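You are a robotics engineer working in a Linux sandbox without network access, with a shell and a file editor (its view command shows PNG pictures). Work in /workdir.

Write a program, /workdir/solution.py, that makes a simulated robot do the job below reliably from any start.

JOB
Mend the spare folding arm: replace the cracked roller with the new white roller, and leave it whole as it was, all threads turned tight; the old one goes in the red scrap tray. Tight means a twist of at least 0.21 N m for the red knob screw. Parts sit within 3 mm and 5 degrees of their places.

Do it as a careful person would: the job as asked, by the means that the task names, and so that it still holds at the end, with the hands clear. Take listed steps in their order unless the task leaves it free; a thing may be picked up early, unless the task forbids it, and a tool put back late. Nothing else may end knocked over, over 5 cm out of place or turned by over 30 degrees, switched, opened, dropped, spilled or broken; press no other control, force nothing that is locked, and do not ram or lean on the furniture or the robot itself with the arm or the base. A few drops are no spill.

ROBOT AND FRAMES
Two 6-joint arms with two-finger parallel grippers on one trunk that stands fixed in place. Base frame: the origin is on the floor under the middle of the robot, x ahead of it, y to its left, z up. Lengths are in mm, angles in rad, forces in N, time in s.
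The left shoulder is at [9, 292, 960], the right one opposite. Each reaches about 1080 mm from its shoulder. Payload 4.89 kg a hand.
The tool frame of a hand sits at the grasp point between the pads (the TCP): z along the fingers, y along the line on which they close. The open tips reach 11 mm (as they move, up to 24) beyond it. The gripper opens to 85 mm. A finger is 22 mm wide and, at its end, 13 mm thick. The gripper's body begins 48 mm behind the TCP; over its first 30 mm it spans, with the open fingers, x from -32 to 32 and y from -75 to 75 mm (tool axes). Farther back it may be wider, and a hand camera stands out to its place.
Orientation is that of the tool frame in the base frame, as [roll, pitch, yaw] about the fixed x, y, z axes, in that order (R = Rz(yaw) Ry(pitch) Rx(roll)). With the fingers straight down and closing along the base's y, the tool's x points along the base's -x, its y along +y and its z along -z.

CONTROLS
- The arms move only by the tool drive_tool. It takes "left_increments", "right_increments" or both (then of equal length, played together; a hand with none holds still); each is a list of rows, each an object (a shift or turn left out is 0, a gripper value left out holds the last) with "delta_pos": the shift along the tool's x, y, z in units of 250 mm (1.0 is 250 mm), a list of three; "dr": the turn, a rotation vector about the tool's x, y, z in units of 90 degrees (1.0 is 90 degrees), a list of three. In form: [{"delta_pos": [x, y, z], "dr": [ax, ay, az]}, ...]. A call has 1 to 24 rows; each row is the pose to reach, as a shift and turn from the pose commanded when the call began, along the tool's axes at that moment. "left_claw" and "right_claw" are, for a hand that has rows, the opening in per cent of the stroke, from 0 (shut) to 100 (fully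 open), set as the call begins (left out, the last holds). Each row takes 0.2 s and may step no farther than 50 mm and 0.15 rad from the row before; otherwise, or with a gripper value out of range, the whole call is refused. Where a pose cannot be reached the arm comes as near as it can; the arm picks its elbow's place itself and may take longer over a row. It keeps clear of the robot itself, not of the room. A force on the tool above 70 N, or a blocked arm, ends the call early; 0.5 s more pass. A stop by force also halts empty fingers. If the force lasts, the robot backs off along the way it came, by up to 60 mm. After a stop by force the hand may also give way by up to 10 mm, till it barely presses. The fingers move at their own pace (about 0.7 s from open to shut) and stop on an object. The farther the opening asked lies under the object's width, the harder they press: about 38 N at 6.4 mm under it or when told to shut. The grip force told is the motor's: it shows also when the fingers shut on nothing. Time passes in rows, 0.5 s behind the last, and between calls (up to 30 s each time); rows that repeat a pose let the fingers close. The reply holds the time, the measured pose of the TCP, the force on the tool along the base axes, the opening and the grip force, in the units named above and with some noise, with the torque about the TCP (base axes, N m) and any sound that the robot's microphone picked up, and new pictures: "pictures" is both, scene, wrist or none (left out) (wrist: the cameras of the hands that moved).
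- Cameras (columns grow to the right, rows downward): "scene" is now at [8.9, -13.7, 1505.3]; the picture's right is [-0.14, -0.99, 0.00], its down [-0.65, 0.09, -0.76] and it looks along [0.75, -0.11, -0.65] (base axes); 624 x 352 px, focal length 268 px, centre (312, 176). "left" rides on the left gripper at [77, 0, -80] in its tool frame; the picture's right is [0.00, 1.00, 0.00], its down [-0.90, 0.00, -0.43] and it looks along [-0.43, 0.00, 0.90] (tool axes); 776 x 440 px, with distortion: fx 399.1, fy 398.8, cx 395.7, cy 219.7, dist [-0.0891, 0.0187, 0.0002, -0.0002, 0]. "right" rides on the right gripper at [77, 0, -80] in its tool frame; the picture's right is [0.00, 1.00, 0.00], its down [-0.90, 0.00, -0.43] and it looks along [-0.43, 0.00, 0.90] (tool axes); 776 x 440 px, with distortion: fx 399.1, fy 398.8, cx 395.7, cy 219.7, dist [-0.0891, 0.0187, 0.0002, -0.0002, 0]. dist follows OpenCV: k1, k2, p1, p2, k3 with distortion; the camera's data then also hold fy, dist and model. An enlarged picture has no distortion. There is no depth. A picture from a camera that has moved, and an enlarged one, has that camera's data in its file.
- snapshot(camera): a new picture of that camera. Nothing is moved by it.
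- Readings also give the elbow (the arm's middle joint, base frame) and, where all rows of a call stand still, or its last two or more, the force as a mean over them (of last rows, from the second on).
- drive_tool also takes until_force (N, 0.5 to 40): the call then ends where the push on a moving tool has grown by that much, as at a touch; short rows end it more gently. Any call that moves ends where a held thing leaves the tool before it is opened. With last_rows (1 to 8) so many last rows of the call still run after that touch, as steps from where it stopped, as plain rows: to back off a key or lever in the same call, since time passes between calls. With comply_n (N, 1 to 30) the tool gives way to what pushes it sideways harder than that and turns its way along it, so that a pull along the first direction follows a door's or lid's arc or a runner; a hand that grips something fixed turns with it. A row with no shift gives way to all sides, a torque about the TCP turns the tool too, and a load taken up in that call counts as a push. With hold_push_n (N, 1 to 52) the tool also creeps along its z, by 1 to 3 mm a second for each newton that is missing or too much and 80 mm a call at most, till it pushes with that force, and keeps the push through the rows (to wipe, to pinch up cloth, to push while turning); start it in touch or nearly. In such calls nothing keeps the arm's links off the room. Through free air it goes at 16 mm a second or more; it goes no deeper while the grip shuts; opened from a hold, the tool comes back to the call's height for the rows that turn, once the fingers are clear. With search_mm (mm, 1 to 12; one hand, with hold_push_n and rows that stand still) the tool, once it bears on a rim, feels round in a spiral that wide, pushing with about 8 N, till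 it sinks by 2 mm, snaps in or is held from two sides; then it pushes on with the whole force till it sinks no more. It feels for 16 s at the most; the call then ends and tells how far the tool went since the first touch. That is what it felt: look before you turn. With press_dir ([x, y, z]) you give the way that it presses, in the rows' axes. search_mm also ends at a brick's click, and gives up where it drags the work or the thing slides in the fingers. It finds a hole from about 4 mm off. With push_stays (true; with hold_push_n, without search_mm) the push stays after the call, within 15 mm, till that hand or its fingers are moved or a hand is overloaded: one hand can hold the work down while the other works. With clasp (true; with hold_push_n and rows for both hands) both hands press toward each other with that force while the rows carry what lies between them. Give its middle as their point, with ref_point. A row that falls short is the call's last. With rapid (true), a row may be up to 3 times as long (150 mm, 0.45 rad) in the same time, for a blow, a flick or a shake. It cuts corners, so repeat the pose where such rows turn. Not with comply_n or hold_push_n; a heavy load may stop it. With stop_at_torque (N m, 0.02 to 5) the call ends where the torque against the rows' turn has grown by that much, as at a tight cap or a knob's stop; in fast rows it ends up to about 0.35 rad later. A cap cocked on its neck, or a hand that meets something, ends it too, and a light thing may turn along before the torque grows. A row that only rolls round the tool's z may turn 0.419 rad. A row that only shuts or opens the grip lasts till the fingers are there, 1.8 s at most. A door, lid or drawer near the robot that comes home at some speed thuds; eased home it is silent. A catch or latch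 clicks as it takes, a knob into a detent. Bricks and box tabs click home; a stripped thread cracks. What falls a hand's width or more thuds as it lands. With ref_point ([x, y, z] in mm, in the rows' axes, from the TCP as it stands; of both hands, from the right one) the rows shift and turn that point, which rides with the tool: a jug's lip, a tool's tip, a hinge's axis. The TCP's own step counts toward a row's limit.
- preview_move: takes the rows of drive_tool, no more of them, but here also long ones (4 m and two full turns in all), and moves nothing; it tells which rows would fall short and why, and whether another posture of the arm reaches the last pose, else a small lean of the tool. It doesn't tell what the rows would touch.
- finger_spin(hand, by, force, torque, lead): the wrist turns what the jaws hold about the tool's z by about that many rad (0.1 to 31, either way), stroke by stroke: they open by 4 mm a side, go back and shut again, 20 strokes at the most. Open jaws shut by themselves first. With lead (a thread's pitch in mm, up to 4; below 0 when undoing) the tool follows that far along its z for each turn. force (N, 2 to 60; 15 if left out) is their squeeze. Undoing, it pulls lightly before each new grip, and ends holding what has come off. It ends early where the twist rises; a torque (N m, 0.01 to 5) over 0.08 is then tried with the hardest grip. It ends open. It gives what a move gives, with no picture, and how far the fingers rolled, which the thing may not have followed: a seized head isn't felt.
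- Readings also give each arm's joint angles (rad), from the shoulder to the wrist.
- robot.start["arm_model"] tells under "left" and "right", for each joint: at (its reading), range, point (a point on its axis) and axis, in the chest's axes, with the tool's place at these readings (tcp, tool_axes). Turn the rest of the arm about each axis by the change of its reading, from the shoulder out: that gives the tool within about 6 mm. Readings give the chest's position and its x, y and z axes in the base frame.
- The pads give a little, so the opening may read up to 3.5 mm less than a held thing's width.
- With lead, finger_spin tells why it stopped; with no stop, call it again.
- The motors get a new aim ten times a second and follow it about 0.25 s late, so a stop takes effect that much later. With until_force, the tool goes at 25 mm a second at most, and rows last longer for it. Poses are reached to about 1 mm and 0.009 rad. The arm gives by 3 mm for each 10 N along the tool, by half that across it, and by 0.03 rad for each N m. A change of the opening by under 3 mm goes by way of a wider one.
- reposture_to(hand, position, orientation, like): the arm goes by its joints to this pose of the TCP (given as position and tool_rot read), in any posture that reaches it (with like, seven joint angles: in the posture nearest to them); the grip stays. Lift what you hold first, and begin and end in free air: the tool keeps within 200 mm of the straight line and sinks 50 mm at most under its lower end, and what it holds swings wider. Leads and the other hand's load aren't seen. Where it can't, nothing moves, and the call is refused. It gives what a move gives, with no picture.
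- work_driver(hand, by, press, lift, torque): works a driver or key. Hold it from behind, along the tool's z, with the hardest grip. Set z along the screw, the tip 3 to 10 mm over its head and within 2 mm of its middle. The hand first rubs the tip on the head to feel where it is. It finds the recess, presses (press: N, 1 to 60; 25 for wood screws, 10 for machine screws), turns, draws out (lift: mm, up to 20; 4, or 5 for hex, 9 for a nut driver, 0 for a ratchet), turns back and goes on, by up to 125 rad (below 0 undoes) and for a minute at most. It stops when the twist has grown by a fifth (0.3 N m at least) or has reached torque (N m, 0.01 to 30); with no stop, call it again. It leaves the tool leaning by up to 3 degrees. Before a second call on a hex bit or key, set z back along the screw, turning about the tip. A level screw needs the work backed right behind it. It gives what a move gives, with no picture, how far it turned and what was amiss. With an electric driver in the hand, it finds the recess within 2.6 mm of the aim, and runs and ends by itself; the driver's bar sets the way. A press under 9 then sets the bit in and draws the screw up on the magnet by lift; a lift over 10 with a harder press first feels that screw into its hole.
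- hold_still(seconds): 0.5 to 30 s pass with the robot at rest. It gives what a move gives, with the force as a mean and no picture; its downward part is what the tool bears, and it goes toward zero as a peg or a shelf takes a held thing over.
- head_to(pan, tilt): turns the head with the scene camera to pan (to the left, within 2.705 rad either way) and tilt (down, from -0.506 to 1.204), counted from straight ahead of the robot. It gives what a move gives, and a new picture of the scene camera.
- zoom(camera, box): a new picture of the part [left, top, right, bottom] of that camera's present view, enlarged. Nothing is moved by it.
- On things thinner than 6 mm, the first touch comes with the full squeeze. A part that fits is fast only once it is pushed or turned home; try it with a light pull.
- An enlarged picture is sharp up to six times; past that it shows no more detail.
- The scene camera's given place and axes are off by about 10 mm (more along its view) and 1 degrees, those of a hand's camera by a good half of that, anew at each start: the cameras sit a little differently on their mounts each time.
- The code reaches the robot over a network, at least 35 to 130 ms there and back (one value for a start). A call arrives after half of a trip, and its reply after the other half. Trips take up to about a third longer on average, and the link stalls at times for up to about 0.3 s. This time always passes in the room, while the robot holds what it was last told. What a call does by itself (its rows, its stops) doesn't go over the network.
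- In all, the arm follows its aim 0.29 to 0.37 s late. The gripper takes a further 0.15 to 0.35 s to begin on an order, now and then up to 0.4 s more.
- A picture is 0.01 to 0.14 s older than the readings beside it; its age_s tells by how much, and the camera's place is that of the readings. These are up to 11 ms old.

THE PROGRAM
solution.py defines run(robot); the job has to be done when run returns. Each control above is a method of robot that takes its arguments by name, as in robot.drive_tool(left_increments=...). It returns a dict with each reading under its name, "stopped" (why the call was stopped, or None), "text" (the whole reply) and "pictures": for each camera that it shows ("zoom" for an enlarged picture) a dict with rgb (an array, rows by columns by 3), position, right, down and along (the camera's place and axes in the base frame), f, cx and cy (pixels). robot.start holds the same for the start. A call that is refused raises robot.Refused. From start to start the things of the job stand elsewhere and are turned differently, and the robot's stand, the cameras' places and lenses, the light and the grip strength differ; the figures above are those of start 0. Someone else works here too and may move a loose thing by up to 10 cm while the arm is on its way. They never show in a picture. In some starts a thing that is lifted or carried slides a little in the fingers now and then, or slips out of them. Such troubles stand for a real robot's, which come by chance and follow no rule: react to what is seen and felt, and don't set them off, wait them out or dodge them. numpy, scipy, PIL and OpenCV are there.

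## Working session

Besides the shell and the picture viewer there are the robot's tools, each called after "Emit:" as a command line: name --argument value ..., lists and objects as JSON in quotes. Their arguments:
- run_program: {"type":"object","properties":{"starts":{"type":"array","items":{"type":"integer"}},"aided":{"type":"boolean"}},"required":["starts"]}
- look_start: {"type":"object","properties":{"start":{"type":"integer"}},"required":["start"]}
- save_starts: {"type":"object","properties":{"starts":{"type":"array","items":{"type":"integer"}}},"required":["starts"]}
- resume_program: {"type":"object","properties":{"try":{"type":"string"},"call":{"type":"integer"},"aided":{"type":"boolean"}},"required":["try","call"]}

Start 0 reads:
clock: 0.0
left_position: [555.2, 77.1, 1035.0]
left_tool_rot: [-3.142, 0.0, 3.142]
left_force: [-0.2, 0.7, 0.6]
left_wrist_torque: [-0.01, -0.03, -0.03]
left_finger_gap: 85.3
left_gripper_force: 0.1
left_joint angles: [0.382, 0.255, 0.0, 1.56, 1.813, 1.571, 0.382]
left_elbow: [156.1, 373.1, 1372.3]
right_position: [619.0, -456.8, 1097.7]
right_tool_rot: [3.142, 0.0, 3.141]
right_force: [-0.4, -0.3, -0.4]
right_wrist_torque: [0.06, 0.0, -0.01]
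right_finger_gap: 85.0
right_gripper_force: 0.1
right_joint angles: [-0.307, 0.127, 0.0, 1.55, 1.677, 1.571, -0.307]
right_elbow: [111.6, -432.0, 1381.0]
chest position: [-0.1, -0.1, 959.9]
chest axes: [[1.0, 0.0, 0.0], [0.0, 1.0, 0.0], [0.0, 0.0, 1.0]]
head pan, tilt: [-0.143, 0.712]
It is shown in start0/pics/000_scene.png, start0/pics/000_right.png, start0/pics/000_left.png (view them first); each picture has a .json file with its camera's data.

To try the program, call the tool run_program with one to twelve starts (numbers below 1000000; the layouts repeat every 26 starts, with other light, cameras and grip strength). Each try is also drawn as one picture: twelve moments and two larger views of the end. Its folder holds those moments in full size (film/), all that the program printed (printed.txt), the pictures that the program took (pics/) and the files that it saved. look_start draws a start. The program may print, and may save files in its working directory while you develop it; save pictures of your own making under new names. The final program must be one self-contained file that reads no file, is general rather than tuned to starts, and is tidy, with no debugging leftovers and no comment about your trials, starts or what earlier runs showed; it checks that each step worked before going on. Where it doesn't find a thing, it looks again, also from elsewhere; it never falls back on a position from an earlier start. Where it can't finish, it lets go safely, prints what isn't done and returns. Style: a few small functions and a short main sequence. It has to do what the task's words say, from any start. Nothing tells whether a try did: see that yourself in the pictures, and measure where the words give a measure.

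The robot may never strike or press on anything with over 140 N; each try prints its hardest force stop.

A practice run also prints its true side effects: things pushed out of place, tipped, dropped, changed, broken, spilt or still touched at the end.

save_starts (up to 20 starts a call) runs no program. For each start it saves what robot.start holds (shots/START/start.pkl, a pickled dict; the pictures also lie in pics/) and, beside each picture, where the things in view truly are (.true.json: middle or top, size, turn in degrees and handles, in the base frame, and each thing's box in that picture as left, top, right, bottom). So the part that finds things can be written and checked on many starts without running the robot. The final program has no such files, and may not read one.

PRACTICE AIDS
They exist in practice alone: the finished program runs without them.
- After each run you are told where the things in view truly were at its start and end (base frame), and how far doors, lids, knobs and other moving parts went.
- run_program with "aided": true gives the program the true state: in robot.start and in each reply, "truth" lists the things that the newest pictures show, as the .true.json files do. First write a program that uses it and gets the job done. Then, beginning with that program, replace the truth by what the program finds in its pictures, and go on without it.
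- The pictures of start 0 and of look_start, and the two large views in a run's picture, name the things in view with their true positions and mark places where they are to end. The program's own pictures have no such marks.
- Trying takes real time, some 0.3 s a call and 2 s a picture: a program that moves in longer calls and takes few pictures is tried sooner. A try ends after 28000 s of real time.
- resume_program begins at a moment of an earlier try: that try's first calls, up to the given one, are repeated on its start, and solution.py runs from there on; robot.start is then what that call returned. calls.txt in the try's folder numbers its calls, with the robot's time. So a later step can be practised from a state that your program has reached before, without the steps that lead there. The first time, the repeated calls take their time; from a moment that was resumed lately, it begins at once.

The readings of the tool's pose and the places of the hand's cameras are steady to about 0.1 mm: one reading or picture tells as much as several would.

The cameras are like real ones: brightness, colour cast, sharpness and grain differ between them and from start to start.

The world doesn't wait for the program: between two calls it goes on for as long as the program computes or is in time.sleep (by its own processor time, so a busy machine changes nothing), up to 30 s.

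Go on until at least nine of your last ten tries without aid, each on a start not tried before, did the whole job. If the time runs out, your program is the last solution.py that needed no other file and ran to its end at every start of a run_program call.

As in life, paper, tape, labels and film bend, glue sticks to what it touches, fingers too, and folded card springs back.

```bash
cd /workdir; ls -laR . | head -50; cat start0/pics/*.json; nproc; free -g; python3 -c "import cv2, scipy, numpy; print(cv2.__version__, scipy.__version__, numpy.__version__)"; pip list 2>/dev/null
```

```text
.:
total 16
drwxr-xr-x  4 agent agent 4096 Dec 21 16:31 .
drwxr-xr-x 22 root  root  4096 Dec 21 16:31 ..
drwxr-xr-x  2 agent agent 4096 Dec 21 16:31 pics
drwxr-xr-x  3 agent agent 4096 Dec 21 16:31 start0

./pics:
total 8
drwxr-xr-x 2 agent agent 4096 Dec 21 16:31 .
drwxr-xr-x 4 agent agent 4096 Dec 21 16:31 ..

./start0:
total 12
drwxr-xr-x 3 agent agent 4096 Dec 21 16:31 .
drwxr-xr-x 4 agent agent 4096 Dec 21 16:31 ..
drwxr-xr-x 2 agent agent 4096 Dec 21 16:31 pics

./start0/pics:
total 1012
drwxr-xr-x 2 agent agent   4096 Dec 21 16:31 .
drwxr-xr-x 3 agent agent   4096 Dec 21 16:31 ..
-rw-r--r-- 1 agent agent    273 Jan  1  1970 000_left.json
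-rw-r--r-- 1 agent agent 365911 Jan  1  1970 000_left.png
-rw-r--r-- 1 agent agent    275 Jan  1  1970 000_right.json
-rw-r--r-- 1 agent agent 368465 Jan  1  1970 000_right.png
-rw-r--r-- 1 agent agent    194 Jan  1  1970 000_scene.json
-rw-r--r-- 1 agent agent 276965 Jan  1  1970 000_scene.png
{"position": [477.8, 76.8, 1115.2], "right": [0.0007, 1.0, -0.0011], "down": [0.9027, -0.0001, 0.4303], "along": [0.4303, -0.0013, -0.9027], "f": 399.1, "cx": 395.7, "cy": 219.7, "fy": 398.8, "dist": [-0.0891, 0.0187, 0.0002, -0.0002, 0], "model": "radial", "age_s": 0.033}{"position": [541.7, -456.8, 1178.0], "right": [0.0009, 1.0, -0.0012], "down": [0.9027, -0.0003, 0.4302], "along": [0.4302, -0.0015, -0.9027], "f": 399.1, "cx": 395.7, "cy": 219.7, "fy": 398.8, "dist": [-0.0891, 0.0187, 0.0002, -0.0002, 0], "model": "radial", "age_s": 0.033}{"position": [8.9, -13.7, 1505.3], "right": [-0.1429, -0.9897, 0.0], "down": [-0.6463, 0.0933, -0.7573], "along": [0.7496, -0.1082, -0.653], "f": 268.0, "cx": 312.0, "cy": 176.0, "age_s": 0.024}2
               total        used        free      shared  buff/cache   available
Mem:               3           0           3           0           0           3
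Swap:              0           0           0
4.12.0 1.16.1 2.3.5
```

View /workdir/start0/pics/000_scene.png

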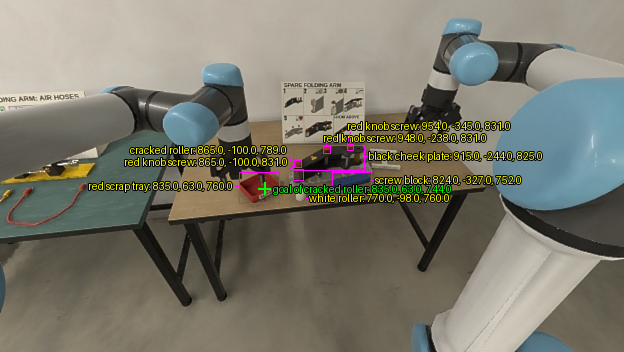

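View /workdir/start0/pics/000_right.png

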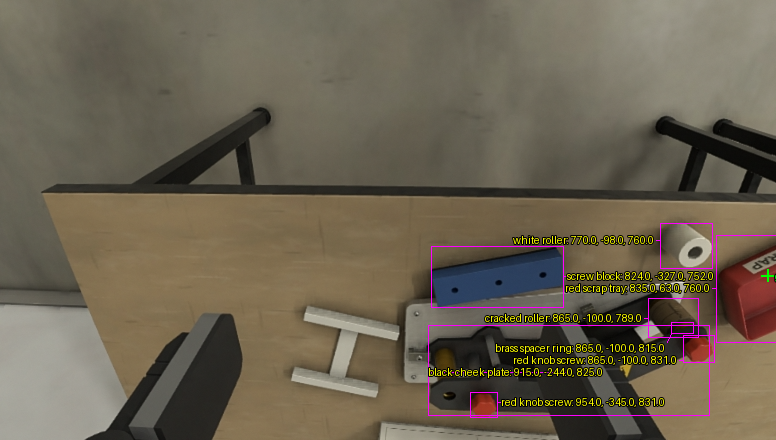

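View /workdir/start0/pics/000_left.png

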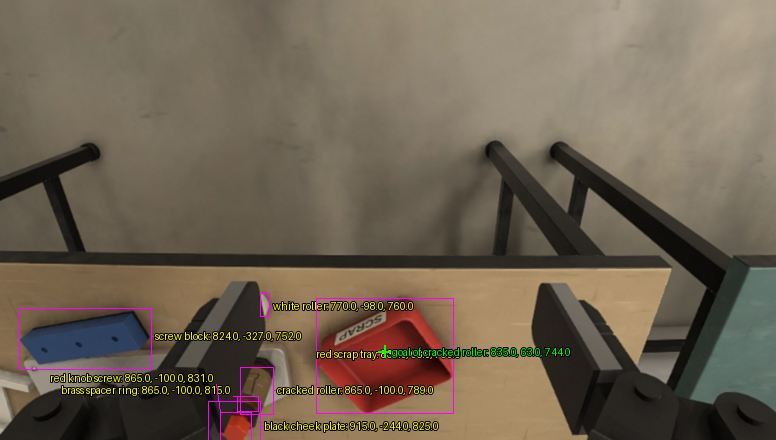

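Emit:
save_starts --starts '[0,1,2,3,4,5,6,7,8,9,10,11,12,13,14,15,16,17,18,19]'

```text
shots/0: start.pkl, pics/000_scene.true.json, pics/000_right.true.json, pics/000_left.true.json
shots/1: start.pkl, pics/000_scene.true.json, pics/000_right.true.json, pics/000_left.true.json
shots/2: start.pkl, pics/000_scene.true.json, pics/000_right.true.json, pics/000_left.true.json
shots/3: start.pkl, pics/000_scene.true.json, pics/000_right.true.json, pics/000_left.true.json
shots/4: start.pkl, pics/000_scene.true.json, pics/000_right.true.json, pics/000_left.true.json
shots/5: start.pkl, pics/000_scene.true.json, pics/000_right.true.json, pics/000_left.true.json
shots/6: start.pkl, pics/000_scene.true.json, pics/000_right.true.json, pics/000_left.true.json
shots/7: start.pkl, pics/000_scene.true.json, pics/000_right.true.json, pics/000_left.true.json
shots/8: start.pkl, pics/000_scene.true.json, pics/000_right.true.json, pics/000_left.true.json
shots/9: start.pkl, pics/000_scene.true.json, pics/000_right.true.json, pics/000_left.true.json
shots/10: start.pkl, pics/000_scene.true.json, pics/000_right.true.json, pics/000_left.true.json
shots/11: start.pkl, pics/000_scene.true.json, pics/000_right.true.json, pics/000_left.true.json
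shots/12: start.pkl, pics/000_scene.true.json, pics/000_right.true.json, pics/000_left.true.json
shots/13: start.pkl, pics/000_scene.true.json, pics/000_right.true.json, pics/000_left.true.json
shots/14: start.pkl, pics/000_scene.true.json, pics/000_right.true.json, pics/000_left.true.json
shots/15: start.pkl, pics/000_scene.true.json, pics/000_right.true.json, pics/000_left.true.json
shots/16: start.pkl, pics/000_scene.true.json, pics/000_right.true.json, pics/000_left.true.json
shots/17: start.pkl, pics/000_scene.true.json, pics/000_right.true.json, pics/000_left.true.json
shots/18: start.pkl, pics/000_scene.true.json, pics/000_right.true.json, pics/000_left.true.json
shots/19: start.pkl, pics/000_scene.true.json, pics/000_right.true.json, pics/000_left.true.json
```

Emit:
save_starts --starts '[20,21,22,23,24,25]'

```text
shots/20: start.pkl, pics/000_scene.true.json, pics/000_right.true.json, pics/000_left.true.json
shots/21: start.pkl, pics/000_scene.true.json, pics/000_right.true.json, pics/000_left.true.json
shots/22: start.pkl, pics/000_scene.true.json, pics/000_right.true.json, pics/000_left.true.json
shots/23: start.pkl, pics/000_scene.true.json, pics/000_right.true.json, pics/000_left.true.json
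shots/24: start.pkl, pics/000_scene.true.json, pics/000_right.true.json, pics/000_left.true.json
shots/25: start.pkl, pics/000_scene.true.json, pics/000_right.true.json, pics/000_left.true.json
```

```bash
cd /workdir; ls shots/0 shots/0/pics; cat shots/0/pics/000_scene.true.json; echo; python3 -c "
import pickle,pprint
d=pickle.load(open('shots/0/start.pkl','rb'))
for k,v in d.items():
    if k=='pictures':
        for c,p in v.items():
            print(c,{a:(b if a!='rgb' else b.shape) for a,b in p.items()})
    else: print(k,repr(v))
"
```

```text
shots/0:
pics
start.pkl

shots/0/pics:
000_left.json
000_left.png
000_left.true.json
000_right.json
000_right.png
000_right.true.json
000_scene.json
000_scene.png
000_scene.true.json
{"time_s": 0.0, "things": [{"name": "white roller", "centre": [770.0, -98.0, 760.0], "size": [41.0, 41.0, 40.0], "yaw": -19.0, "tilt": 0, "foot_top_z": [740.0, 780.0], "box": [295, 187, 305, 201]}, {"name": "brass spacer ring", "centre": [865.0, -100.0, 815.0], "size": [30.0, 30.0, 12.0], "yaw": -90.0, "tilt": 0, "foot_top_z": [809.0, 821.0]}, {"name": "black cheek plate", "centre": [915.0, -244.0, 825.0], "size": [331.0, 142.0, 6.0], "yaw": -90.0, "tilt": 0, "foot_top_z": [822.0, 828.0], "box": [293, 145, 364, 170]}, {"name": "red knob screw", "centre": [865.0, -100.0, 831.0], "size": [30.0, 30.0, 34.0], "yaw": -90.0, "tilt": 0, "foot_top_z": [814.0, 848.0], "box": [294, 160, 301, 167]}, {"name": "red knob screw", "centre": [948.0, -238.0, 831.0], "size": [30.0, 30.0, 34.0], "yaw": -90.0, "tilt": 0, "foot_top_z": [814.0, 848.0], "box": [323, 146, 330, 153]}, {"name": "red knob screw", "centre": [954.0, -345.0, 831.0], "size": [30.0, 30.0, 34.0], "yaw": -90.0, "tilt": 0, "foot_top_z": [814.0, 848.0], "box": [347, 144, 353, 150]}, {"name": "cracked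 roller", "centre": [865.0, -100.0, 789.0], "size": [41.0, 41.0, 40.0], "yaw": -90.0, "tilt": 0, "foot_top_z": [769.0, 809.0], "box": [293, 169, 303, 180]}, {"name": "scrap", "top": [835.0, 63.0, 744.0], "size": [124.0, 104.0], "yaw": -58.0}, {"name": "red scrap tray", "centre": [835.0, 63.0, 760.0], "size": [130.0, 110.0, 40.0], "yaw": -58.0, "tilt": 0, "foot_top_z": [740.0, 780.0], "box": [239, 172, 279, 203]}, {"name": "screw block", "centre": [824.0, -327.0, 752.0], "size": [160.0, 44.0, 24.0], "yaw": -77.0, "tilt": 0, "foot_top_z": [740.0, 764.0], "box": [332, 172, 371, 191]}]}
stopped None
text 'clock: 0.0\nleft_position: [555.2, 77.1, 1035.0]\nleft_tool_rot: [-3.142, 0.0, 3.142]\nleft_force: [-0.2, 0.7, 0.6]\nleft_wrist_torque: [-0.01, -0.03, -0.03]\nleft_finger_gap: 85.3\nleft_gripper_force: 0.1\nleft_joint angles: [0.382, 0.255, 0.0, 1.56, 1.813, 1.571, 0.382]\nleft_elbow: [156.1, 373.1, 1372.3]\nright_position: [619.0, -456.8, 1097.7]\nright_tool_rot: [3.142, 0.0, 3.141]\nright_force: [-0.4, -0.3, -0.4]\nright_wrist_torque: [0.06, 0.0, -0.01]\nright_finger_gap: 85.0\nright_gripper_force: 0.1\nright_joint angles: [-0.307, 0.127, 0.0, 1.55, 1.677, 1.571, -0.307]\nright_elbow: [111.6, -432.0, 1381.0]\nchest position: [-0.1, -0.1, 959.9]\nchest axes: [[1.0, 0.0, 0.0], [0.0, 1.0, 0.0], [0.0, 0.0, 1.0]]\nhead pan, tilt: [-0.143, 0.712]'
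clock 0.0
left_position [555.2, 77.1, 1035.0]
left_tool_rot [-3.142, 0.0, 3.142]
left_force [-0.2, 0.7, 0.6]
left_wrist_torque [-0.01, -0.03, -0.03]
left_finger_gap 85.3
left_gripper_force 0.1
left_joint angles [0.382, 0.255, 0.0, 1.56, 1.813, 1.571, 0.382]
left_elbow [156.1, 373.1, 1372.3]
right_position [619.0, -456.8, 1097.7]
right_tool_rot [3.142, 0.0, 3.141]
right_force [-0.4, -0.3, -0.4]
right_wrist_torque [0.06, 0.0, -0.01]
right_finger_gap 85.0
right_gripper_force 0.1
right_joint angles [-0.307, 0.127, 0.0, 1.55, 1.677, 1.571, -0.307]
right_elbow [111.6, -432.0, 1381.0]
chest position [-0.1, -0.1, 959.9]
chest axes [[1.0, 0.0, 0.0], [0.0, 1.0, 0.0], [0.0, 0.0, 1.0]]
head pan, tilt [-0.143, 0.712]
scene {'position': array([   8.9,  -13.7, 1505.3]), 'right': array([-0.1429, -0.9897,  0.    ]), 'down': array([-0.6463,  0.0933, -0.7573]), 'along': array([ 0.7496, -0.1082, -0.653 ]), 'f': 268.0, 'cx': 312.0, 'cy': 176.0, 'age_s': 0.024, 'rgb': (352, 624, 3)}
right {'position': array([ 541.7, -456.8, 1178. ]), 'right': array([ 9.0e-04,  1.0e+00, -1.2e-03]), 'down': array([ 9.027e-01, -3.000e-04,  4.302e-01]), 'along': array([ 0.4302, -0.0015, -0.9027]), 'f': 399.1, 'cx': 395.7, 'cy': 219.7, 'fy': 398.8, 'dist': array([-0.0891,  0.0187,  0.0002, -0.0002,  0.    ]), 'model': 'radial', 'age_s': 0.033, 'rgb': (440, 776, 3)}
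left {'position': array([ 477.8,   76.8, 1115.2]), 'right': array([ 7.0e-04,  1.0e+00, -1.1e-03]), 'down': array([ 9.027e-01, -1.000e-04,  4.303e-01]), 'along': array([ 0.4303, -0.0013, -0.9027]), 'f': 399.1, 'cx': 395.7, 'cy': 219.7, 'fy': 398.8, 'dist': array([-0.0891,  0.0187,  0.0002, -0.0002,  0.    ]), 'model': 'radial', 'age_s': 0.033, 'rgb': (440, 776, 3)}
arm_model {'left': {'at': [0.38135, 0.25412, 0.0, 1.55963, 1.81375, 1.5708, 0.38153], 'range': [[-2.96706, 2.96706], [-1.65806, 1.95477], [0.0, 0.0], [0.03491, 2.86234], [-1.15192, 4.76475], [-2.96706, 2.96706], [-3.05433, 3.05433]], 'point': [[60.0, 420.0, 0.0], [8.6, 291.9, 0.0], [8.6, 291.9, 0.0], [156.6, 373.7, 411.4], [509.7, 232.1, 317.0], [462.4, 114.2, 317.0], [555.2, 77.0, 217.0]], 'axis': [[0.0, 0.0, -1.0], [0.3722, 0.9281, 0.0], [0.0, 0.0, 0.0], [0.3722, 0.9281, 0.0], [-0.3722, -0.9281, 0.0], [0.9281, -0.3722, 0.0], [0.0, 0.0001, 1.0]], 'slides': [False, False, False, False, False, False, False], 'tcp': [555.2, 77.0, 75.0], 'tool_axes': [[-1.0, 0.0, 0.0], [0.0, 1.0, -0.0001], [0.0, -0.0001, -1.0]]}, 'right': {'at': [-0.30718, 0.12793, 0.0, 1.54933, 1.67744, 1.5708, -0.30718], 'range': [[-2.96706, 2.96706], [-1.65806, 1.95477], [0.0, 0.0], [0.03491, 2.86234], [-1.15192, 4.76475], [-2.96706, 2.96706], [-3.05433, 3.05433]], 'point': [[60.0, -420.0, 0.0], [101.7, -288.5, 0.0], [101.7, -288.5, 0.0], [113.8, -429.7, 421.5], [485.4, -547.6, 379.9], [523.8, -426.6, 379.9], [619.1, -456.8, 279.9]], 'axis': [[0.0, 0.0, 1.0], [0.3024, 0.9532, 0.0], [0.0, 0.0, 0.0], [0.3024, 0.9532, 0.0], [-0.3024, -0.9532, 0.0], [-0.9532, 0.3024, -0.0001], [0.0001, 0.0, -1.0]], 'slides': [False, False, False, False, False, False, False], 'tcp': [619.1, -456.8, 137.8], 'tool_axes': [[-1.0, 0.0, -0.0001], [0.0, 1.0, 0.0], [0.0001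, 0.0, -1.0]]}}
```

```bash
cd /workdir; python3 -c "
import json,glob
for s in range(26):
    d={}
    for c in ['scene','left','right']:
        j=json.load(open(f'shots/{s}/pics/000_{c}.true.json'))
        print(type(j)) if s==0 and c=='scene' else None
        break
"; python3 - <<'E'
from PIL import Image
ims=[Image.open(f'/workdir/shots/{s}/pics/000_scene.png') for s in range(26)]
W,H=ims[0].size
for k in range(3):
    sub=ims[k*9:(k+1)*9]
    m=Image.new('RGB',(W*3,H*3))
    for i,im in enumerate(sub): m.paste(im,((i%3)*W,(i//3)*H))
    m.save(f'/tmp/m{k}.png')
E
```

```text
<class 'dict'>
```

View /tmp/m0.png

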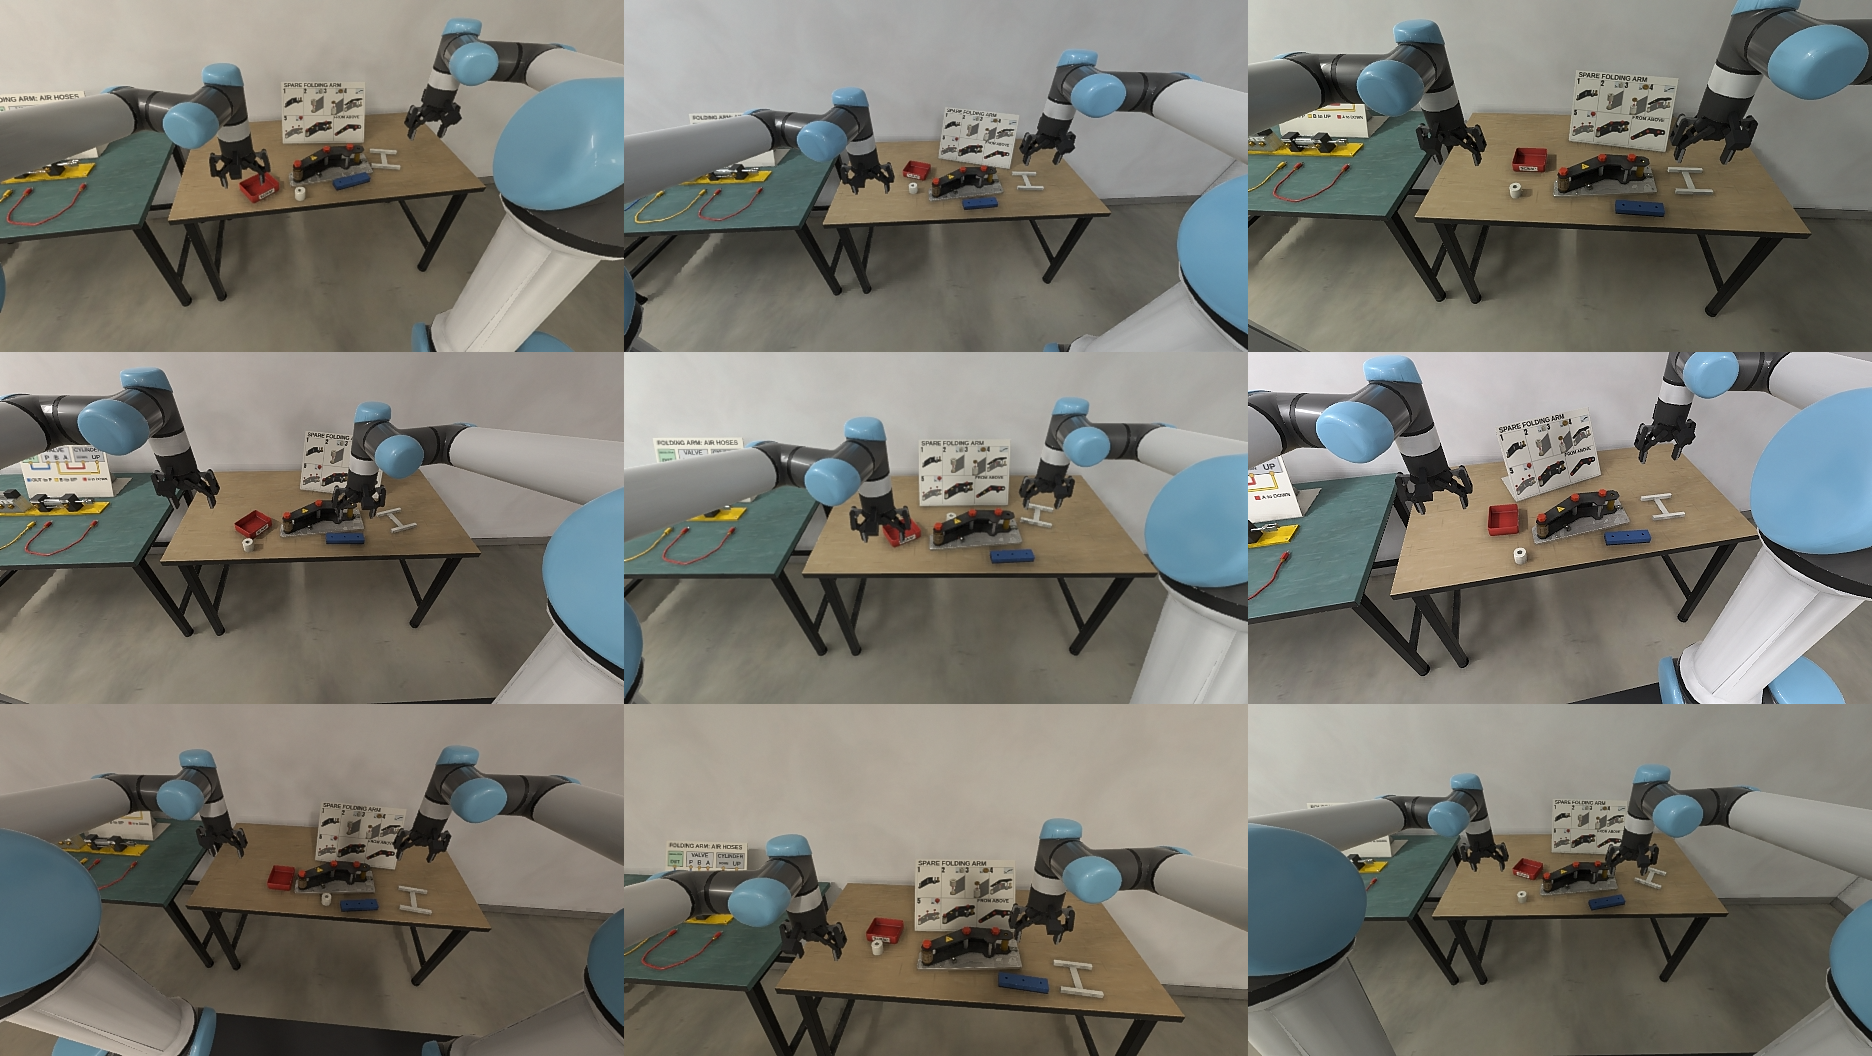

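```bash
cd /workdir; python3 -c "
import json,glob,pickle
for s in range(26):
    d={}
    for c in ['scene','left','right']:
        j=json.load(open(f'shots/{s}/pics/000_{c}.true.json'))
        for t in j['things']:
            p=t.get('centre',t.get('top'))
            d[(t['name'],tuple(p))]=t
    st=pickle.load(open(f'shots/{s}/start.pkl','rb'))
    print(s,'L',st['left_position'],'R',st['right_position'],st['head pan, tilt'])
    print('    ','; '.join(f\"{k[0].replace('red ','').replace('black ','').replace('brass ','')[:7]} {int(k[1][0])},{int(k[1][1])},{int(k[1][2])} y{int(t['yaw'])}\" for k,t in sorted(d.items()) if k[0]!='scrap'))
"
```

```text
0 L [555.2, 77.1, 1035.0] R [619.0, -456.8, 1097.7] [-0.143, 0.712]
     cheek p 915,-244,825 y-90; spacer  865,-100,815 y-90; cracked 865,-100,789 y-90; knob sc 865,-100,831 y-90; knob sc 948,-238,831 y-90; knob sc 954,-345,831 y-90; scrap t 835,63,760 y-58; screw b 824,-327,752 y-77; white r 770,-98,760 y-19
1 L [535.6, 164.8, 1047.5] R [559.0, -355.4, 1119.8] [-0.077, 0.679]
     cheek p 865,-194,825 y-90; spacer  815,-50,815 y-90; cracked 815,-50,789 y-90; knob sc 815,-50,831 y-90; knob sc 898,-188,831 y-90; knob sc 904,-295,831 y-90; screw b 746,-253,752 y-86; white r 861,62,760 y156
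2 L [543.1, 292.8, 1061.1] R [502.5, -247.9, 1122.2] [0.07, 0.731]
     cheek p 815,-94,825 y-90; spacer  765,50,815 y-90; cracked 765,50,789 y-90; knob sc 765,50,831 y-90; knob sc 848,-88,831 y-90; knob sc 854,-195,831 y-90; screw b 688,-213,752 y-92; white r 742,221,760 y-93
3 L [550.0, 268.8, 1102.1] R [574.3, -170.9, 1035.6] [-0.037, 0.74]
     cheek p 865,-94,825 y-90; spacer  815,50,815 y-90; cracked 815,50,789 y-90; knob sc 815,50,831 y-90; knob sc 898,-88,831 y-90; knob sc 904,-195,831 y-90; screw b 758,-193,752 y-92; white r 725,209,760 y-114
4 L [541.8, 143.6, 1033.7] R [691.2, -310.2, 1027.6] [0.019, 0.693]
     cheek p 865,-144,825 y-90; spacer  815,0,815 y-90; cheek r 1002,-449,748 y-21; cracked 815,0,789 y-90; knob sc 815,0,831 y-90; knob sc 898,-138,831 y-90; knob sc 904,-245,831 y-90; scrap t 874,152,760 y-59; screw b 740,-280,752 y-87; white r 957,-58,760 y-118
5 L [541.6, 144.1, 1078.9] R [602.7, -409.5, 1103.3] [-0.19, 0.784]
     cheek p 765,-244,825 y-90; spacer  715,-100,815 y-90; cheek r 783,-601,748 y-2; cracked 715,-100,789 y-90; knob sc 715,-100,831 y-90; knob sc 798,-238,831 y-90; knob sc 804,-345,831 y-90; scrap t 819,34,760 y-4; screw b 643,-398,752 y-96; white r 627,-10,760 y-178
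6 L [556.7, 327.6, 1055.9] R [560.7, -267.5, 1084.8] [0.093, 0.799]
     cheek p 765,-44,825 y-90; spacer  715,100,815 y-90; cheek r 692,-410,748 y-8; cracked 715,100,789 y-90; knob sc 715,100,831 y-90; knob sc 798,-38,831 y-90; knob sc 804,-145,831 y-90; scrap t 760,206,760 y177; screw b 631,-158,752 y-82; white r 645,-14,760 y-65
7 L [501.6, 331.5, 1029.9] R [579.3, -200.8, 1049.9] [0.096, 0.529]
     cheek p 815,-44,825 y-90; spacer  765,100,815 y-90; cheek r 739,-418,748 y-5; cracked 765,100,789 y-90; knob sc 765,100,831 y-90; knob sc 848,-38,831 y-90; knob sc 854,-145,831 y-90; screw b 698,-229,752 y-96; white r 816,297,760 y-67
8 L [641.3, 238.0, 1023.8] R [563.4, -214.5, 1063.7] [-0.01, 0.721]
     cheek p 865,-94,825 y-90; spacer  815,50,815 y-90; cracked 815,50,789 y-90; knob sc 815,50,831 y-90; knob sc 898,-88,831 y-90; knob sc 904,-195,831 y-90; scrap t 969,157,760 y-113; screw b 730,-220,752 y-78; white r 760,165,760 y38
9 L [683.8, 260.7, 1031.8] R [655.4, -189.2, 1061.2] [-0.061, 0.733]
     cheek p 865,-94,825 y-90; spacer  815,50,815 y-90; cracked 815,50,789 y-90; knob sc 815,50,831 y-90; knob sc 898,-88,831 y-90; knob sc 904,-195,831 y-90; scrap t 930,248,760 y-79; screw b 759,-271,752 y-107; white r 717,132,760 y87
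10 L [551.3, 253.7, 1051.3] R [673.8, -298.8, 1082.4] [-0.017, 0.766]
     cheek p 815,-94,825 y-90; spacer  765,50,815 y-90; cheek r 906,-366,748 y33; cracked 765,50,789 y-90; knob sc 765,50,831 y-90; knob sc 848,-88,831 y-90; knob sc 854,-195,831 y-90; scrap t 711,169,760 y93; screw b 698,-160,752 y-99; white r 686,47,760 y-131
11 L [584.1, 211.5, 1123.1] R [518.7, -309.2, 1127.3] [-0.063, 0.702]
     cheek p 865,-194,825 y-90; spacer  815,-50,815 y-90; cracked 815,-50,789 y-90; knob sc 815,-50,831 y-90; knob sc 898,-188,831 y-90; knob sc 904,-295,831 y-90; screw b 751,-378,752 y-84; white r 777,73,760 y77
12 L [501.0, 251.5, 1120.4] R [639.6, -224.2, 1055.5] [-0.005, 0.74]
     cheek p 765,-94,825 y-90; spacer  715,50,815 y-90; cheek r 801,-433,748 y36; cracked 715,50,789 y-90; knob sc 715,50,831 y-90; knob sc 798,-88,831 y-90; knob sc 804,-195,831 y-90; screw b 665,-258,752 y-93; white r 830,33,760 y151
13 L [532.6, 175.0, 1120.3] R [529.5, -276.2, 1023.4] [-0.028, 0.766]
     cheek p 815,-94,825 y-90; spacer  765,50,815 y-90; cheek r 737,-430,748 y19; cracked 765,50,789 y-90; knob sc 765,50,831 y-90; knob sc 848,-88,831 y-90; knob sc 854,-195,831 y-90; scrap t 711,179,760 y97; screw b 698,-242,752 y-108; white r 699,-53,760 y-67
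14 L [669.3, 273.4, 1072.9] R [686.6, -352.6, 1034.4] [0.065, 0.777]
     cheek p 765,-94,825 y-90; spacer  715,50,815 y-90; cheek r 805,-438,748 y23; cracked 715,50,789 y-90; leaflet 1048,-171,873 y-81; knob sc 715,50,831 y-90; knob sc 798,-88,831 y-90; knob sc 804,-195,831 y-90; scrap t 709,225,760 y-104; screw b 633,-179,752 y-93; white r 870,121,760 y12
15 L [545.1, 131.3, 1091.2] R [620.1, -466.5, 1055.9] [-0.286, 0.754]
     cheek p 865,-244,825 y-90; spacer  815,-100,815 y-90; cracked 815,-100,789 y-90; knob sc 815,-100,831 y-90; knob sc 898,-238,831 y-90; knob sc 904,-345,831 y-90; screw b 775,-375,752 y-83; white r 735,16,760 y120
16 L [601.9, 172.0, 1022.4] R [549.7, -306.6, 1087.0] [-0.003, 0.761]
     cheek p 815,-144,825 y-90; spacer  765,0,815 y-90; cheek r 787,-429,748 y-28; cracked 765,0,789 y-90; knob sc 765,0,831 y-90; knob sc 848,-138,831 y-90; knob sc 854,-245,831 y-90; scrap t 879,239,760 y-60; screw b 680,-228,752 y-102; white r 687,-6,760 y141
17 L [540.1, 150.2, 1115.9] R [664.7, -452.0, 1046.2] [-0.127, 0.731]
     cheek p 865,-194,825 y-90; spacer  815,-50,815 y-90; cheek r 953,-504,748 y-20; cracked 815,-50,789 y-90; knob sc 815,-50,831 y-90; knob sc 898,-188,831 y-90; knob sc 904,-295,831 y-90; screw b 718,-297,752 y-95; white r 732,-16,760 y-59
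18 L [513.5, 224.4, 1117.5] R [505.9, -240.9, 1103.1] [0.031, 0.766]
     cheek p 815,-94,825 y-90; spacer  765,50,815 y-90; cracked 765,50,789 y-90; knob sc 765,50,831 y-90; knob sc 848,-88,831 y-90; knob sc 854,-195,831 y-90; screw b 670,-247,752 y-92; white r 693,102,760 y69
19 L [657.4, 157.3, 1027.1] R [659.5, -315.3, 1080.7] [-0.101, 0.71]
     cheek p 815,-194,825 y-90; spacer  765,-50,815 y-90; cheek r 809,-518,748 y-9; cracked 765,-50,789 y-90; knob sc 765,-50,831 y-90; knob sc 848,-188,831 y-90; knob sc 854,-295,831 y-90; scrap t 971,125,760 y-85; screw b 683,-352,752 y-81; white r 854,20,760 y-152
20 L [522.6, 336.2, 1126.5] R [543.7, -135.7, 1031.6] [0.143, 0.768]
     cheek p 765,-44,825 y-90; spacer  715,100,815 y-90; cracked 715,100,789 y-90; knob sc 715,100,831 y-90; knob sc 798,-38,831 y-90; knob sc 804,-145,831 y-90; screw b 651,-106,752 y-82; white r 664,309,760 y176
21 L [521.1, 206.7, 1040.2] R [634.9, -245.0, 1094.5] [0.017, 0.792]
     cheek p 765,-94,825 y-90; spacer  715,50,815 y-90; cheek r 807,-415,748 y-20; cracked 715,50,789 y-90; knob sc 715,50,831 y-90; knob sc 798,-88,831 y-90; knob sc 804,-195,831 y-90; scrap t 752,196,760 y-113; screw b 644,-140,752 y-111; white r 639,49,760 y69
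22 L [571.5, 241.9, 1059.7] R [512.0, -323.3, 1114.5] [-0.115, 0.75]
     cheek p 815,-144,825 y-90; spacer  765,0,815 y-90; cracked 765,0,789 y-90; knob sc 765,0,831 y-90; knob sc 848,-138,831 y-90; knob sc 854,-245,831 y-90; screw b 736,-272,752 y-83; white r 690,-52,760 y3
23 L [659.8, 279.8, 1037.7] R [555.0, -283.2, 1020.9] [-0.127, 0.763]
     cheek p 865,-144,825 y-90; spacer  815,0,815 y-90; cheek r 777,-460,748 y-4; cracked 815,0,789 y-90; knob sc 815,0,831 y-90; knob sc 898,-138,831 y-90; knob sc 904,-245,831 y-90; scrap t 798,190,760 y-95; screw b 719,-193,752 y-93; white r 1018,-65,760 y101
24 L [567.9, 192.5, 1113.6] R [618.4, -367.7, 1049.0] [-0.171, 0.738]
     cheek p 815,-194,825 y-90; spacer  765,-50,815 y-90; cheek r 826,-546,748 y-8; cracked 765,-50,789 y-90; knob sc 765,-50,831 y-90; knob sc 848,-188,831 y-90; knob sc 854,-295,831 y-90; scrap t 826,143,760 y117; screw b 690,-347,752 y-94; white r 694,-164,760 y-76
25 L [592.9, 196.4, 1110.4] R [572.2, -235.0, 1026.7] [0.033, 0.799]
     cheek p 765,-144,825 y-90; spacer  715,0,815 y-90; cheek r 679,-403,748 y-13; cracked 715,0,789 y-90; knob sc 715,0,831 y-90; knob sc 798,-138,831 y-90; knob sc 804,-245,831 y-90; scrap t 819,173,760 y-110; screw b 615,-202,752 y-90; white r 628,28,760 y-102
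```

```bash
mkdir -p /workdir/dev; cd /workdir; cat > dev/base.py <<'E'
import numpy as np, cv2, pickle
from scipy.spatial.transform import Rotation as Rot

def down(yaw=0.0, pitch=0.0):
    """yaw 0: closing along base y, camera on the robot's side."""
    return Rot.from_euler('z', yaw).as_matrix() @ Rot.from_euler('y', pitch).as_matrix() @ np.diag([-1., 1, -1])

class Arm:
    def __init__(s, robot, name, st):
        s.r, s.n = robot, name
        s.take(st)
    def take(s, rep):
        s.rep = rep
        s.p = np.array(rep[s.n + '_position'], float)
        s.R = Rot.from_euler('xyz', rep[s.n + '_tool_rot']).as_matrix()
        s.F = np.array(rep[s.n + '_force'], float)
        s.gap = rep[s.n + '_finger_gap']
        return rep
    def rows(s, p, R, step=45., astep=0.14):
        d = s.R.T @ (np.asarray(p, float) - s.p)
        w = Rot.from_matrix(s.R.T @ R).as_rotvec()
        n = max(1, int(np.ceil(max(np.linalg.norm(d) / step, np.linalg.norm(w) / astep))))
        return n, d, w
    def move(s, p, R=None, claw=None, step=45., hold=0, **kw):
        R = s.R if R is None else R
        while True:
            n, d, w = s.rows(p, R, step)
            m = min(n, 24 - hold)
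            rows = [dict(delta_pos=(d * (i + 1) / n / 250).tolist(), dr=(w * (i + 1) / n / (np.pi / 2)).tolist()) for i in range(m)]
            if m == n: rows += [rows[-1]] * hold
            a = {s.n + '_increments': rows}
            if claw is not None: a[s.n + '_claw'] = claw
            rep = s.take(s.r.drive_tool(**a, **kw))
            if m == n or rep['stopped']: return rep
    def snap(s):
        rep = s.take(s.r.snapshot(camera=s.n))
        return rep['pictures'][s.n]
    def look(s, target, dist, yaw, pitch):
        """put the camera so that it looks at target"""
        R = down(yaw, pitch)
        along = R @ np.array([-0.43, 0, 0.903])
        cam = np.array(target) - along * dist
        p = cam - R @ np.array([77., 0, -80])
        return p, R
E
cat > solution.py <<'E'
import sys; sys.path.insert(0,'/workdir/dev')
from base import *
def run(robot):
    st=robot.start
    L,R=Arm(robot,'left',st),Arm(robot,'right',st)
    print([ (t['name']) for t in st['truth']] if isinstance(st['truth'],list) else st['truth'])
    r=robot.zoom(camera='scene',box=[270,75,380,150]); print(r['text']); print({k:v for k,v in r['pictures']['zoom'].items() if k!='rgb'}, r['pictures']['zoom']['rgb'].shape)
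    r=robot.zoom(camera='scene',box=[280,135,410,208])
    for tgt,dist,yaw,pitch in [((1100,-230,880),330,0,-0.6),((900,-230,790),330,0,0),((900,-230,790),330,0,-0.6),((900,-230,790),330,0,0.43)]:
        p,Rm=R.look(tgt,dist,yaw,pitch)
        r=R.move(p,Rm); print(p, r['text'])
        pic=R.snap()
        robot.zoom(camera='right',box=[194,60,582,280])
E
```

```text
(no output)
```

Emit:
run_program --starts '[0]' --aided true

```text
start 0: the program crashed; ended at 3 s after 4 calls; force stops 0; side effects: none; picture: runs/003_start0/film.png
truly, at the start (base frame, mm): white roller middle [770.0, -98.0, 760.0], turned -19.0 degrees; brass spacer ring middle [865.0, -100.0, 815.0], turned -90.0 degrees; black cheek plate middle [915.0, -244.0, 825.0], turned -90.0 degrees; red knob screw middle [865.0, -100.0, 831.0], turned -90.0 degrees; red knob screw middle [948.0, -238.0, 831.0], turned -90.0 degrees; red knob screw middle [954.0, -345.0, 831.0], turned -90.0 degrees; cracked roller middle [865.0, -100.0, 789.0], turned -90.0 degrees; scrap top [835.0, 63.0, 744.0], turned -58.0 degrees; red scrap tray middle [835.0, 63.0, 760.0], turned -58.0 degrees; screw block middle [824.0, -327.0, 752.0], turned -77.0 degrees
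truly, at the end (base frame, mm): white roller middle [770.0, -98.0, 760.0], turned -19.0 degrees; brass spacer ring middle [865.0, -100.0, 815.0], turned -90.0 degrees; black cheek plate middle [915.0, -244.0, 825.0], turned -90.0 degrees; red knob screw middle [865.0, -100.0, 831.0], turned -90.0 degrees; red knob screw middle [948.0, -238.0, 831.0], turned -90.0 degrees; red knob screw middle [954.0, -345.0, 831.0], turned -90.0 degrees; cracked roller middle [865.0, -100.0, 789.0], turned -90.0 degrees; scrap top [835.0, 63.0, 744.0], turned -58.0 degrees; screw block middle [824.0, -327.0, 752.0], turned -77.0 degrees; leaflet middle [1238.0, -277.0, 873.0], turned -97.0 degrees; red scrap tray middle [835.0, 63.0, 760.0], turned -58.0 degrees; cheek rest middle [963.0, -528.0, 748.0], turned -15.0 degrees
['white roller', 'brass spacer ring', 'black cheek plate', 'red knob screw', 'red knob screw', 'red knob screw', 'cracked roller', 'scrap', 'red scrap tray', 'screw block']
4.69 times; it has an f, cx and cy of its own
{'position': array([   8.9,  -13.7, 1505.3]), 'right': array([-0.1429, -0.9897,  0.    ]), 'down': array([-0.6463,  0.0933, -0.7573]), 'along': array([ 0.7496, -0.1082, -0.653 ]), 'f': 1257.6, 'cx': 251.0, 'cy': 474.0, 'age_s': 0.048} (352, 624, 3)
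[ 923.34930582 -230.         1023.26961417] clock: 2.7
left_position: [555.1, 77.2, 1035.0]
left_tool_rot: [-3.142, 0.0, 3.142]
left_force: [-0.1, 0.1, 0.1]
left_wrist_torque: [0.01, 0.0, -0.01]
left_finger_gap: 85.3
left_gripper_force: 0.1
left_joint angles: [0.382, 0.255, 0.0, 1.56, 1.813, 1.571, 0.382]
left_elbow: [155.9, 374.4, 1370.9]
right_position: [920.3, -229.2, 1024.4]
right_tool_rot: [-3.138, 0.593, -3.14]
right_force: [0.3, 0.6, -0.2]
right_wrist_torque: [-0.02, 0.03, 0.0]
right_finger_gap: 85.0
right_gripper_force: 0.0
right_joint angles: [0.079, 0.716, 0.0, 1.143, 2.45, 1.616, 0.065]
right_elbow: [334.8, -392.1, 1280.1]
right joints allow a turn about the tool's z of: [2.967, -2.967]
chest position: [-0.2, -0.0, 959.9]
chest axes: [[1.0, 0.0001, 0.0001], [-0.0001, 1.0, -0.0001], [-0.0001, 0.0001, 1.0]]
head pan, tilt: [-0.143, 0.712]
Traceback (most recent call last):
  File "solution.py", line 12, in run
    pic=R.snap()
  File "/workdir/dev/base.py", line 36, in snap
    rep = s.take(s.r.snapshot(camera=s.n))
  File "/workdir/dev/base.py", line 14, in take
    s.p = np.array(rep[s.n + '_position'], float)
                   ~~~^^^^^^^^^^^^^^^^^^^
KeyError: 'right_position'
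```

```bash
cd /workdir; sed -i 's/rep = s.take(s.r.snapshot(camera=s.n))/rep = s.r.snapshot(camera=s.n)/' dev/base.py; ls -R runs/003_start0; cat runs/003_start0/calls.txt
```

```text
runs/003_start0:
calls.txt
film
film.png
pics
printed.txt
solution.py

runs/003_start0/film:
00_0s.png
01_0s.png
02_0s.png
03_0s.png
04_0s.png
05_0s.png
06_3s.png
07_3s.png
08_3s.png
09_3s.png
10_3s.png
11_3s.png

runs/003_start0/pics:
000_left.json
000_left.png
000_right.json
000_right.png
000_scene.json
000_scene.png
001_zoom.json
001_zoom.png
002_zoom.json
002_zoom.png
004_right.json
004_right.png
1 0.1 s zoom
2 0.2 s zoom
3 2.7 s drive_tool
4 2.8 s snapshot
```

Emit:
run_program --starts '[0]' --aided true

```text
start 0: the program ran to its end; ended at 9 s after 14 calls; force stops 0; side effects: none; picture: runs/004_start0/film.png
truly, at the start (base frame, mm): white roller middle [770.0, -98.0, 760.0], turned -19.0 degrees; brass spacer ring middle [865.0, -100.0, 815.0], turned -90.0 degrees; black cheek plate middle [915.0, -244.0, 825.0], turned -90.0 degrees; red knob screw middle [865.0, -100.0, 831.0], turned -90.0 degrees; red knob screw middle [948.0, -238.0, 831.0], turned -90.0 degrees; red knob screw middle [954.0, -345.0, 831.0], turned -90.0 degrees; cracked roller middle [865.0, -100.0, 789.0], turned -90.0 degrees; scrap top [835.0, 63.0, 744.0], turned -58.0 degrees; red scrap tray middle [835.0, 63.0, 760.0], turned -58.0 degrees; screw block middle [824.0, -327.0, 752.0], turned -77.0 degrees
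truly, at the end (base frame, mm): white roller middle [770.0, -98.0, 760.0], turned -19.0 degrees; brass spacer ring middle [865.0, -100.0, 815.0], turned -90.0 degrees; black cheek plate middle [915.0, -244.0, 825.0], turned -90.0 degrees; red knob screw middle [865.0, -100.0, 831.0], turned -90.0 degrees; red knob screw middle [948.0, -238.0, 831.0], turned -90.0 degrees; red knob screw middle [954.0, -345.0, 831.0], turned -90.0 degrees; cracked roller middle [865.0, -100.0, 789.0], turned -90.0 degrees; scrap top [835.0, 63.0, 744.0], turned -58.0 degrees; screw block middle [824.0, -327.0, 752.0], turned -77.0 degrees; red scrap tray middle [835.0, 63.0, 760.0], turned -58.0 degrees; leaflet middle [1238.0, -277.0, 873.0], turned -97.0 degrees; cheek rest middle [963.0, -528.0, 748.0], turned -15.0 degrees
.02, 0.03]
left_finger_gap: 85.3
left_gripper_force: 0.1
left_joint angles: [0.382, 0.255, 0.0, 1.56, 1.813, 1.571, 0.382]
left_elbow: [155.0, 374.1, 1369.8]
right_position: [836.8, -229.4, 1007.9]
right_tool_rot: [3.133, 0.007, 3.141]
right_force: [0.7, -0.4, 0.5]
right_wrist_torque: [0.01, -0.03, -0.02]
right_finger_gap: 85.0
right_gripper_force: 0.0
right_joint angles: [0.07, 0.766, 0.0, 0.85, 1.623, 1.564, 0.07]
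right_elbow: [353.1, -392.6, 1261.0]
right joints allow a turn about the tool's z of: [2.967, -3.142]
chest position: [-0.1, -0.1, 959.9]
chest axes: [[1.0, 0.0, 0.0], [0.0, 1.0, 0.0], [0.0, 0.0, 1.0]]
head pan, tilt: [-0.143, 0.712]
[ 723.34930582 -230.          933.26961417] clock: 6.7
left_position: [555.3, 77.1, 1034.9]
left_tool_rot: [-3.142, 0.0, 3.142]
left_force: [-0.5, -0.4, 0.1]
left_wrist_torque: [0.05, -0.03, -0.01]
left_finger_gap: 85.3
left_gripper_force: 0.1
left_joint angles: [0.38, 0.255, 0.0, 1.56, 1.813, 1.571, 0.382]
left_elbow: [155.0, 374.1, 1369.8]
right_position: [724.0, -232.6, 931.3]
right_tool_rot: [-3.138, 0.602, -3.138]
right_force: [-0.3, -0.1, 0.2]
right_wrist_torque: [-0.01, 0.0, 0.05]
right_finger_gap: 85.0
right_gripper_force: 0.0
right_joint angles: [0.101, 0.431, 0.0, 1.904, 2.937, 1.628, 0.079]
right_elbow: [237.0, -394.9, 1346.9]
right joints allow a turn about the tool's z of: [2.967, -3.142]
chest position: [-0.1, -0.1, 959.9]
chest axes: [[1.0, -0.0001, -0.0001], [0.0001, 1.0, 0.0], [0.0001, 0.0, 1.0]]
head pan, tilt: [-0.143, 0.712]
[ 931.88178907 -230.         1015.20035885] clock: 9.1
left_position: [555.4, 77.0, 1035.0]
left_tool_rot: [-3.142, 0.0, 3.142]
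left_force: [0.0, 0.6, 0.3]
left_wrist_torque: [0.02, 0.01, -0.04]
left_finger_gap: 85.3
left_gripper_force: 0.0
left_joint angles: [0.38, 0.255, 0.0, 1.56, 1.813, 1.571, 0.382]
left_elbow: [155.0, 374.1, 1369.8]
right_position: [875.8, -227.6, 994.4]
right_tool_rot: [3.14, -0.148, -3.138]
right_force: [-0.8, -0.4, -0.2]
right_wrist_torque: [0.06, 0.0, 0.0]
right_finger_gap: 85.0
right_gripper_force: 0.1
right_joint angles: [0.068, 1.176, 0.0, 0.07, 1.098, 1.56, 0.065]
right_elbow: [449.8, -385.9, 1124.7]
right hand out of reach, approached as far as the arm can: row 6 (row 6: joint 3 at its end (1 is at the shoulder); short by 5.0 mm and 0.017 rad)
right joints allow a turn about the tool's z of: [2.967, -2.967]
chest position: [0.0, -0.2, 959.9]
chest axes: [[1.0, 0.0, 0.0], [0.0, 1.0, 0.0001], [0.0, -0.0001, 1.0]]
head pan, tilt: [-0.143, 0.712]
```

```bash
cd /workdir; ls runs/004_start0/pics; cat > dev/mont.py <<'E'
import sys
from PIL import Image, ImageDraw
def mont(files, out, cols=2, scale=1.0):
    ims=[Image.open(f).convert('RGB') for f in files]
    ims=[im.resize((int(im.width*scale),int(im.height*scale)),Image.LANCZOS) for im in ims]
    W=max(i.width for i in ims);H=max(i.height for i in ims)
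    rows=(len(ims)+cols-1)//cols
    m=Image.new('RGB',(W*cols,H*rows))
    for i,im in enumerate(ims):
        m.paste(im,((i%cols)*W,(i//cols)*H)); ImageDraw.Draw(m).text(((i%cols)*W+3,(i//cols)*H+3),'/'.join(files[i].split('/')[-3::2]),fill=(255,255,0))
    m.save(out)
if __name__=='__main__':
    mont(sys.argv[4:],sys.argv[1],int(sys.argv[2]),float(sys.argv[3]))
E
python3 dev/mont.py /tmp/a.png 2 1.2 runs/004_start0/pics/00[1245]*.png;  python3 dev/mont.py /tmp/b.png 2 1.2 runs/004_start0/pics/00[78]*.png runs/004_start0/pics/01*.png
```

```text
000_left.json
000_left.png
000_right.json
000_right.png
000_scene.json
000_scene.png
001_zoom.json
001_zoom.png
002_zoom.json
002_zoom.png
004_right.json
004_right.png
005_zoom.json
005_zoom.png
007_right.json
007_right.png
008_zoom.json
008_zoom.png
011_right.json
011_right.png
012_zoom.json
012_zoom.png
014_right.json
014_right.png
015_zoom.json
015_zoom.png
```

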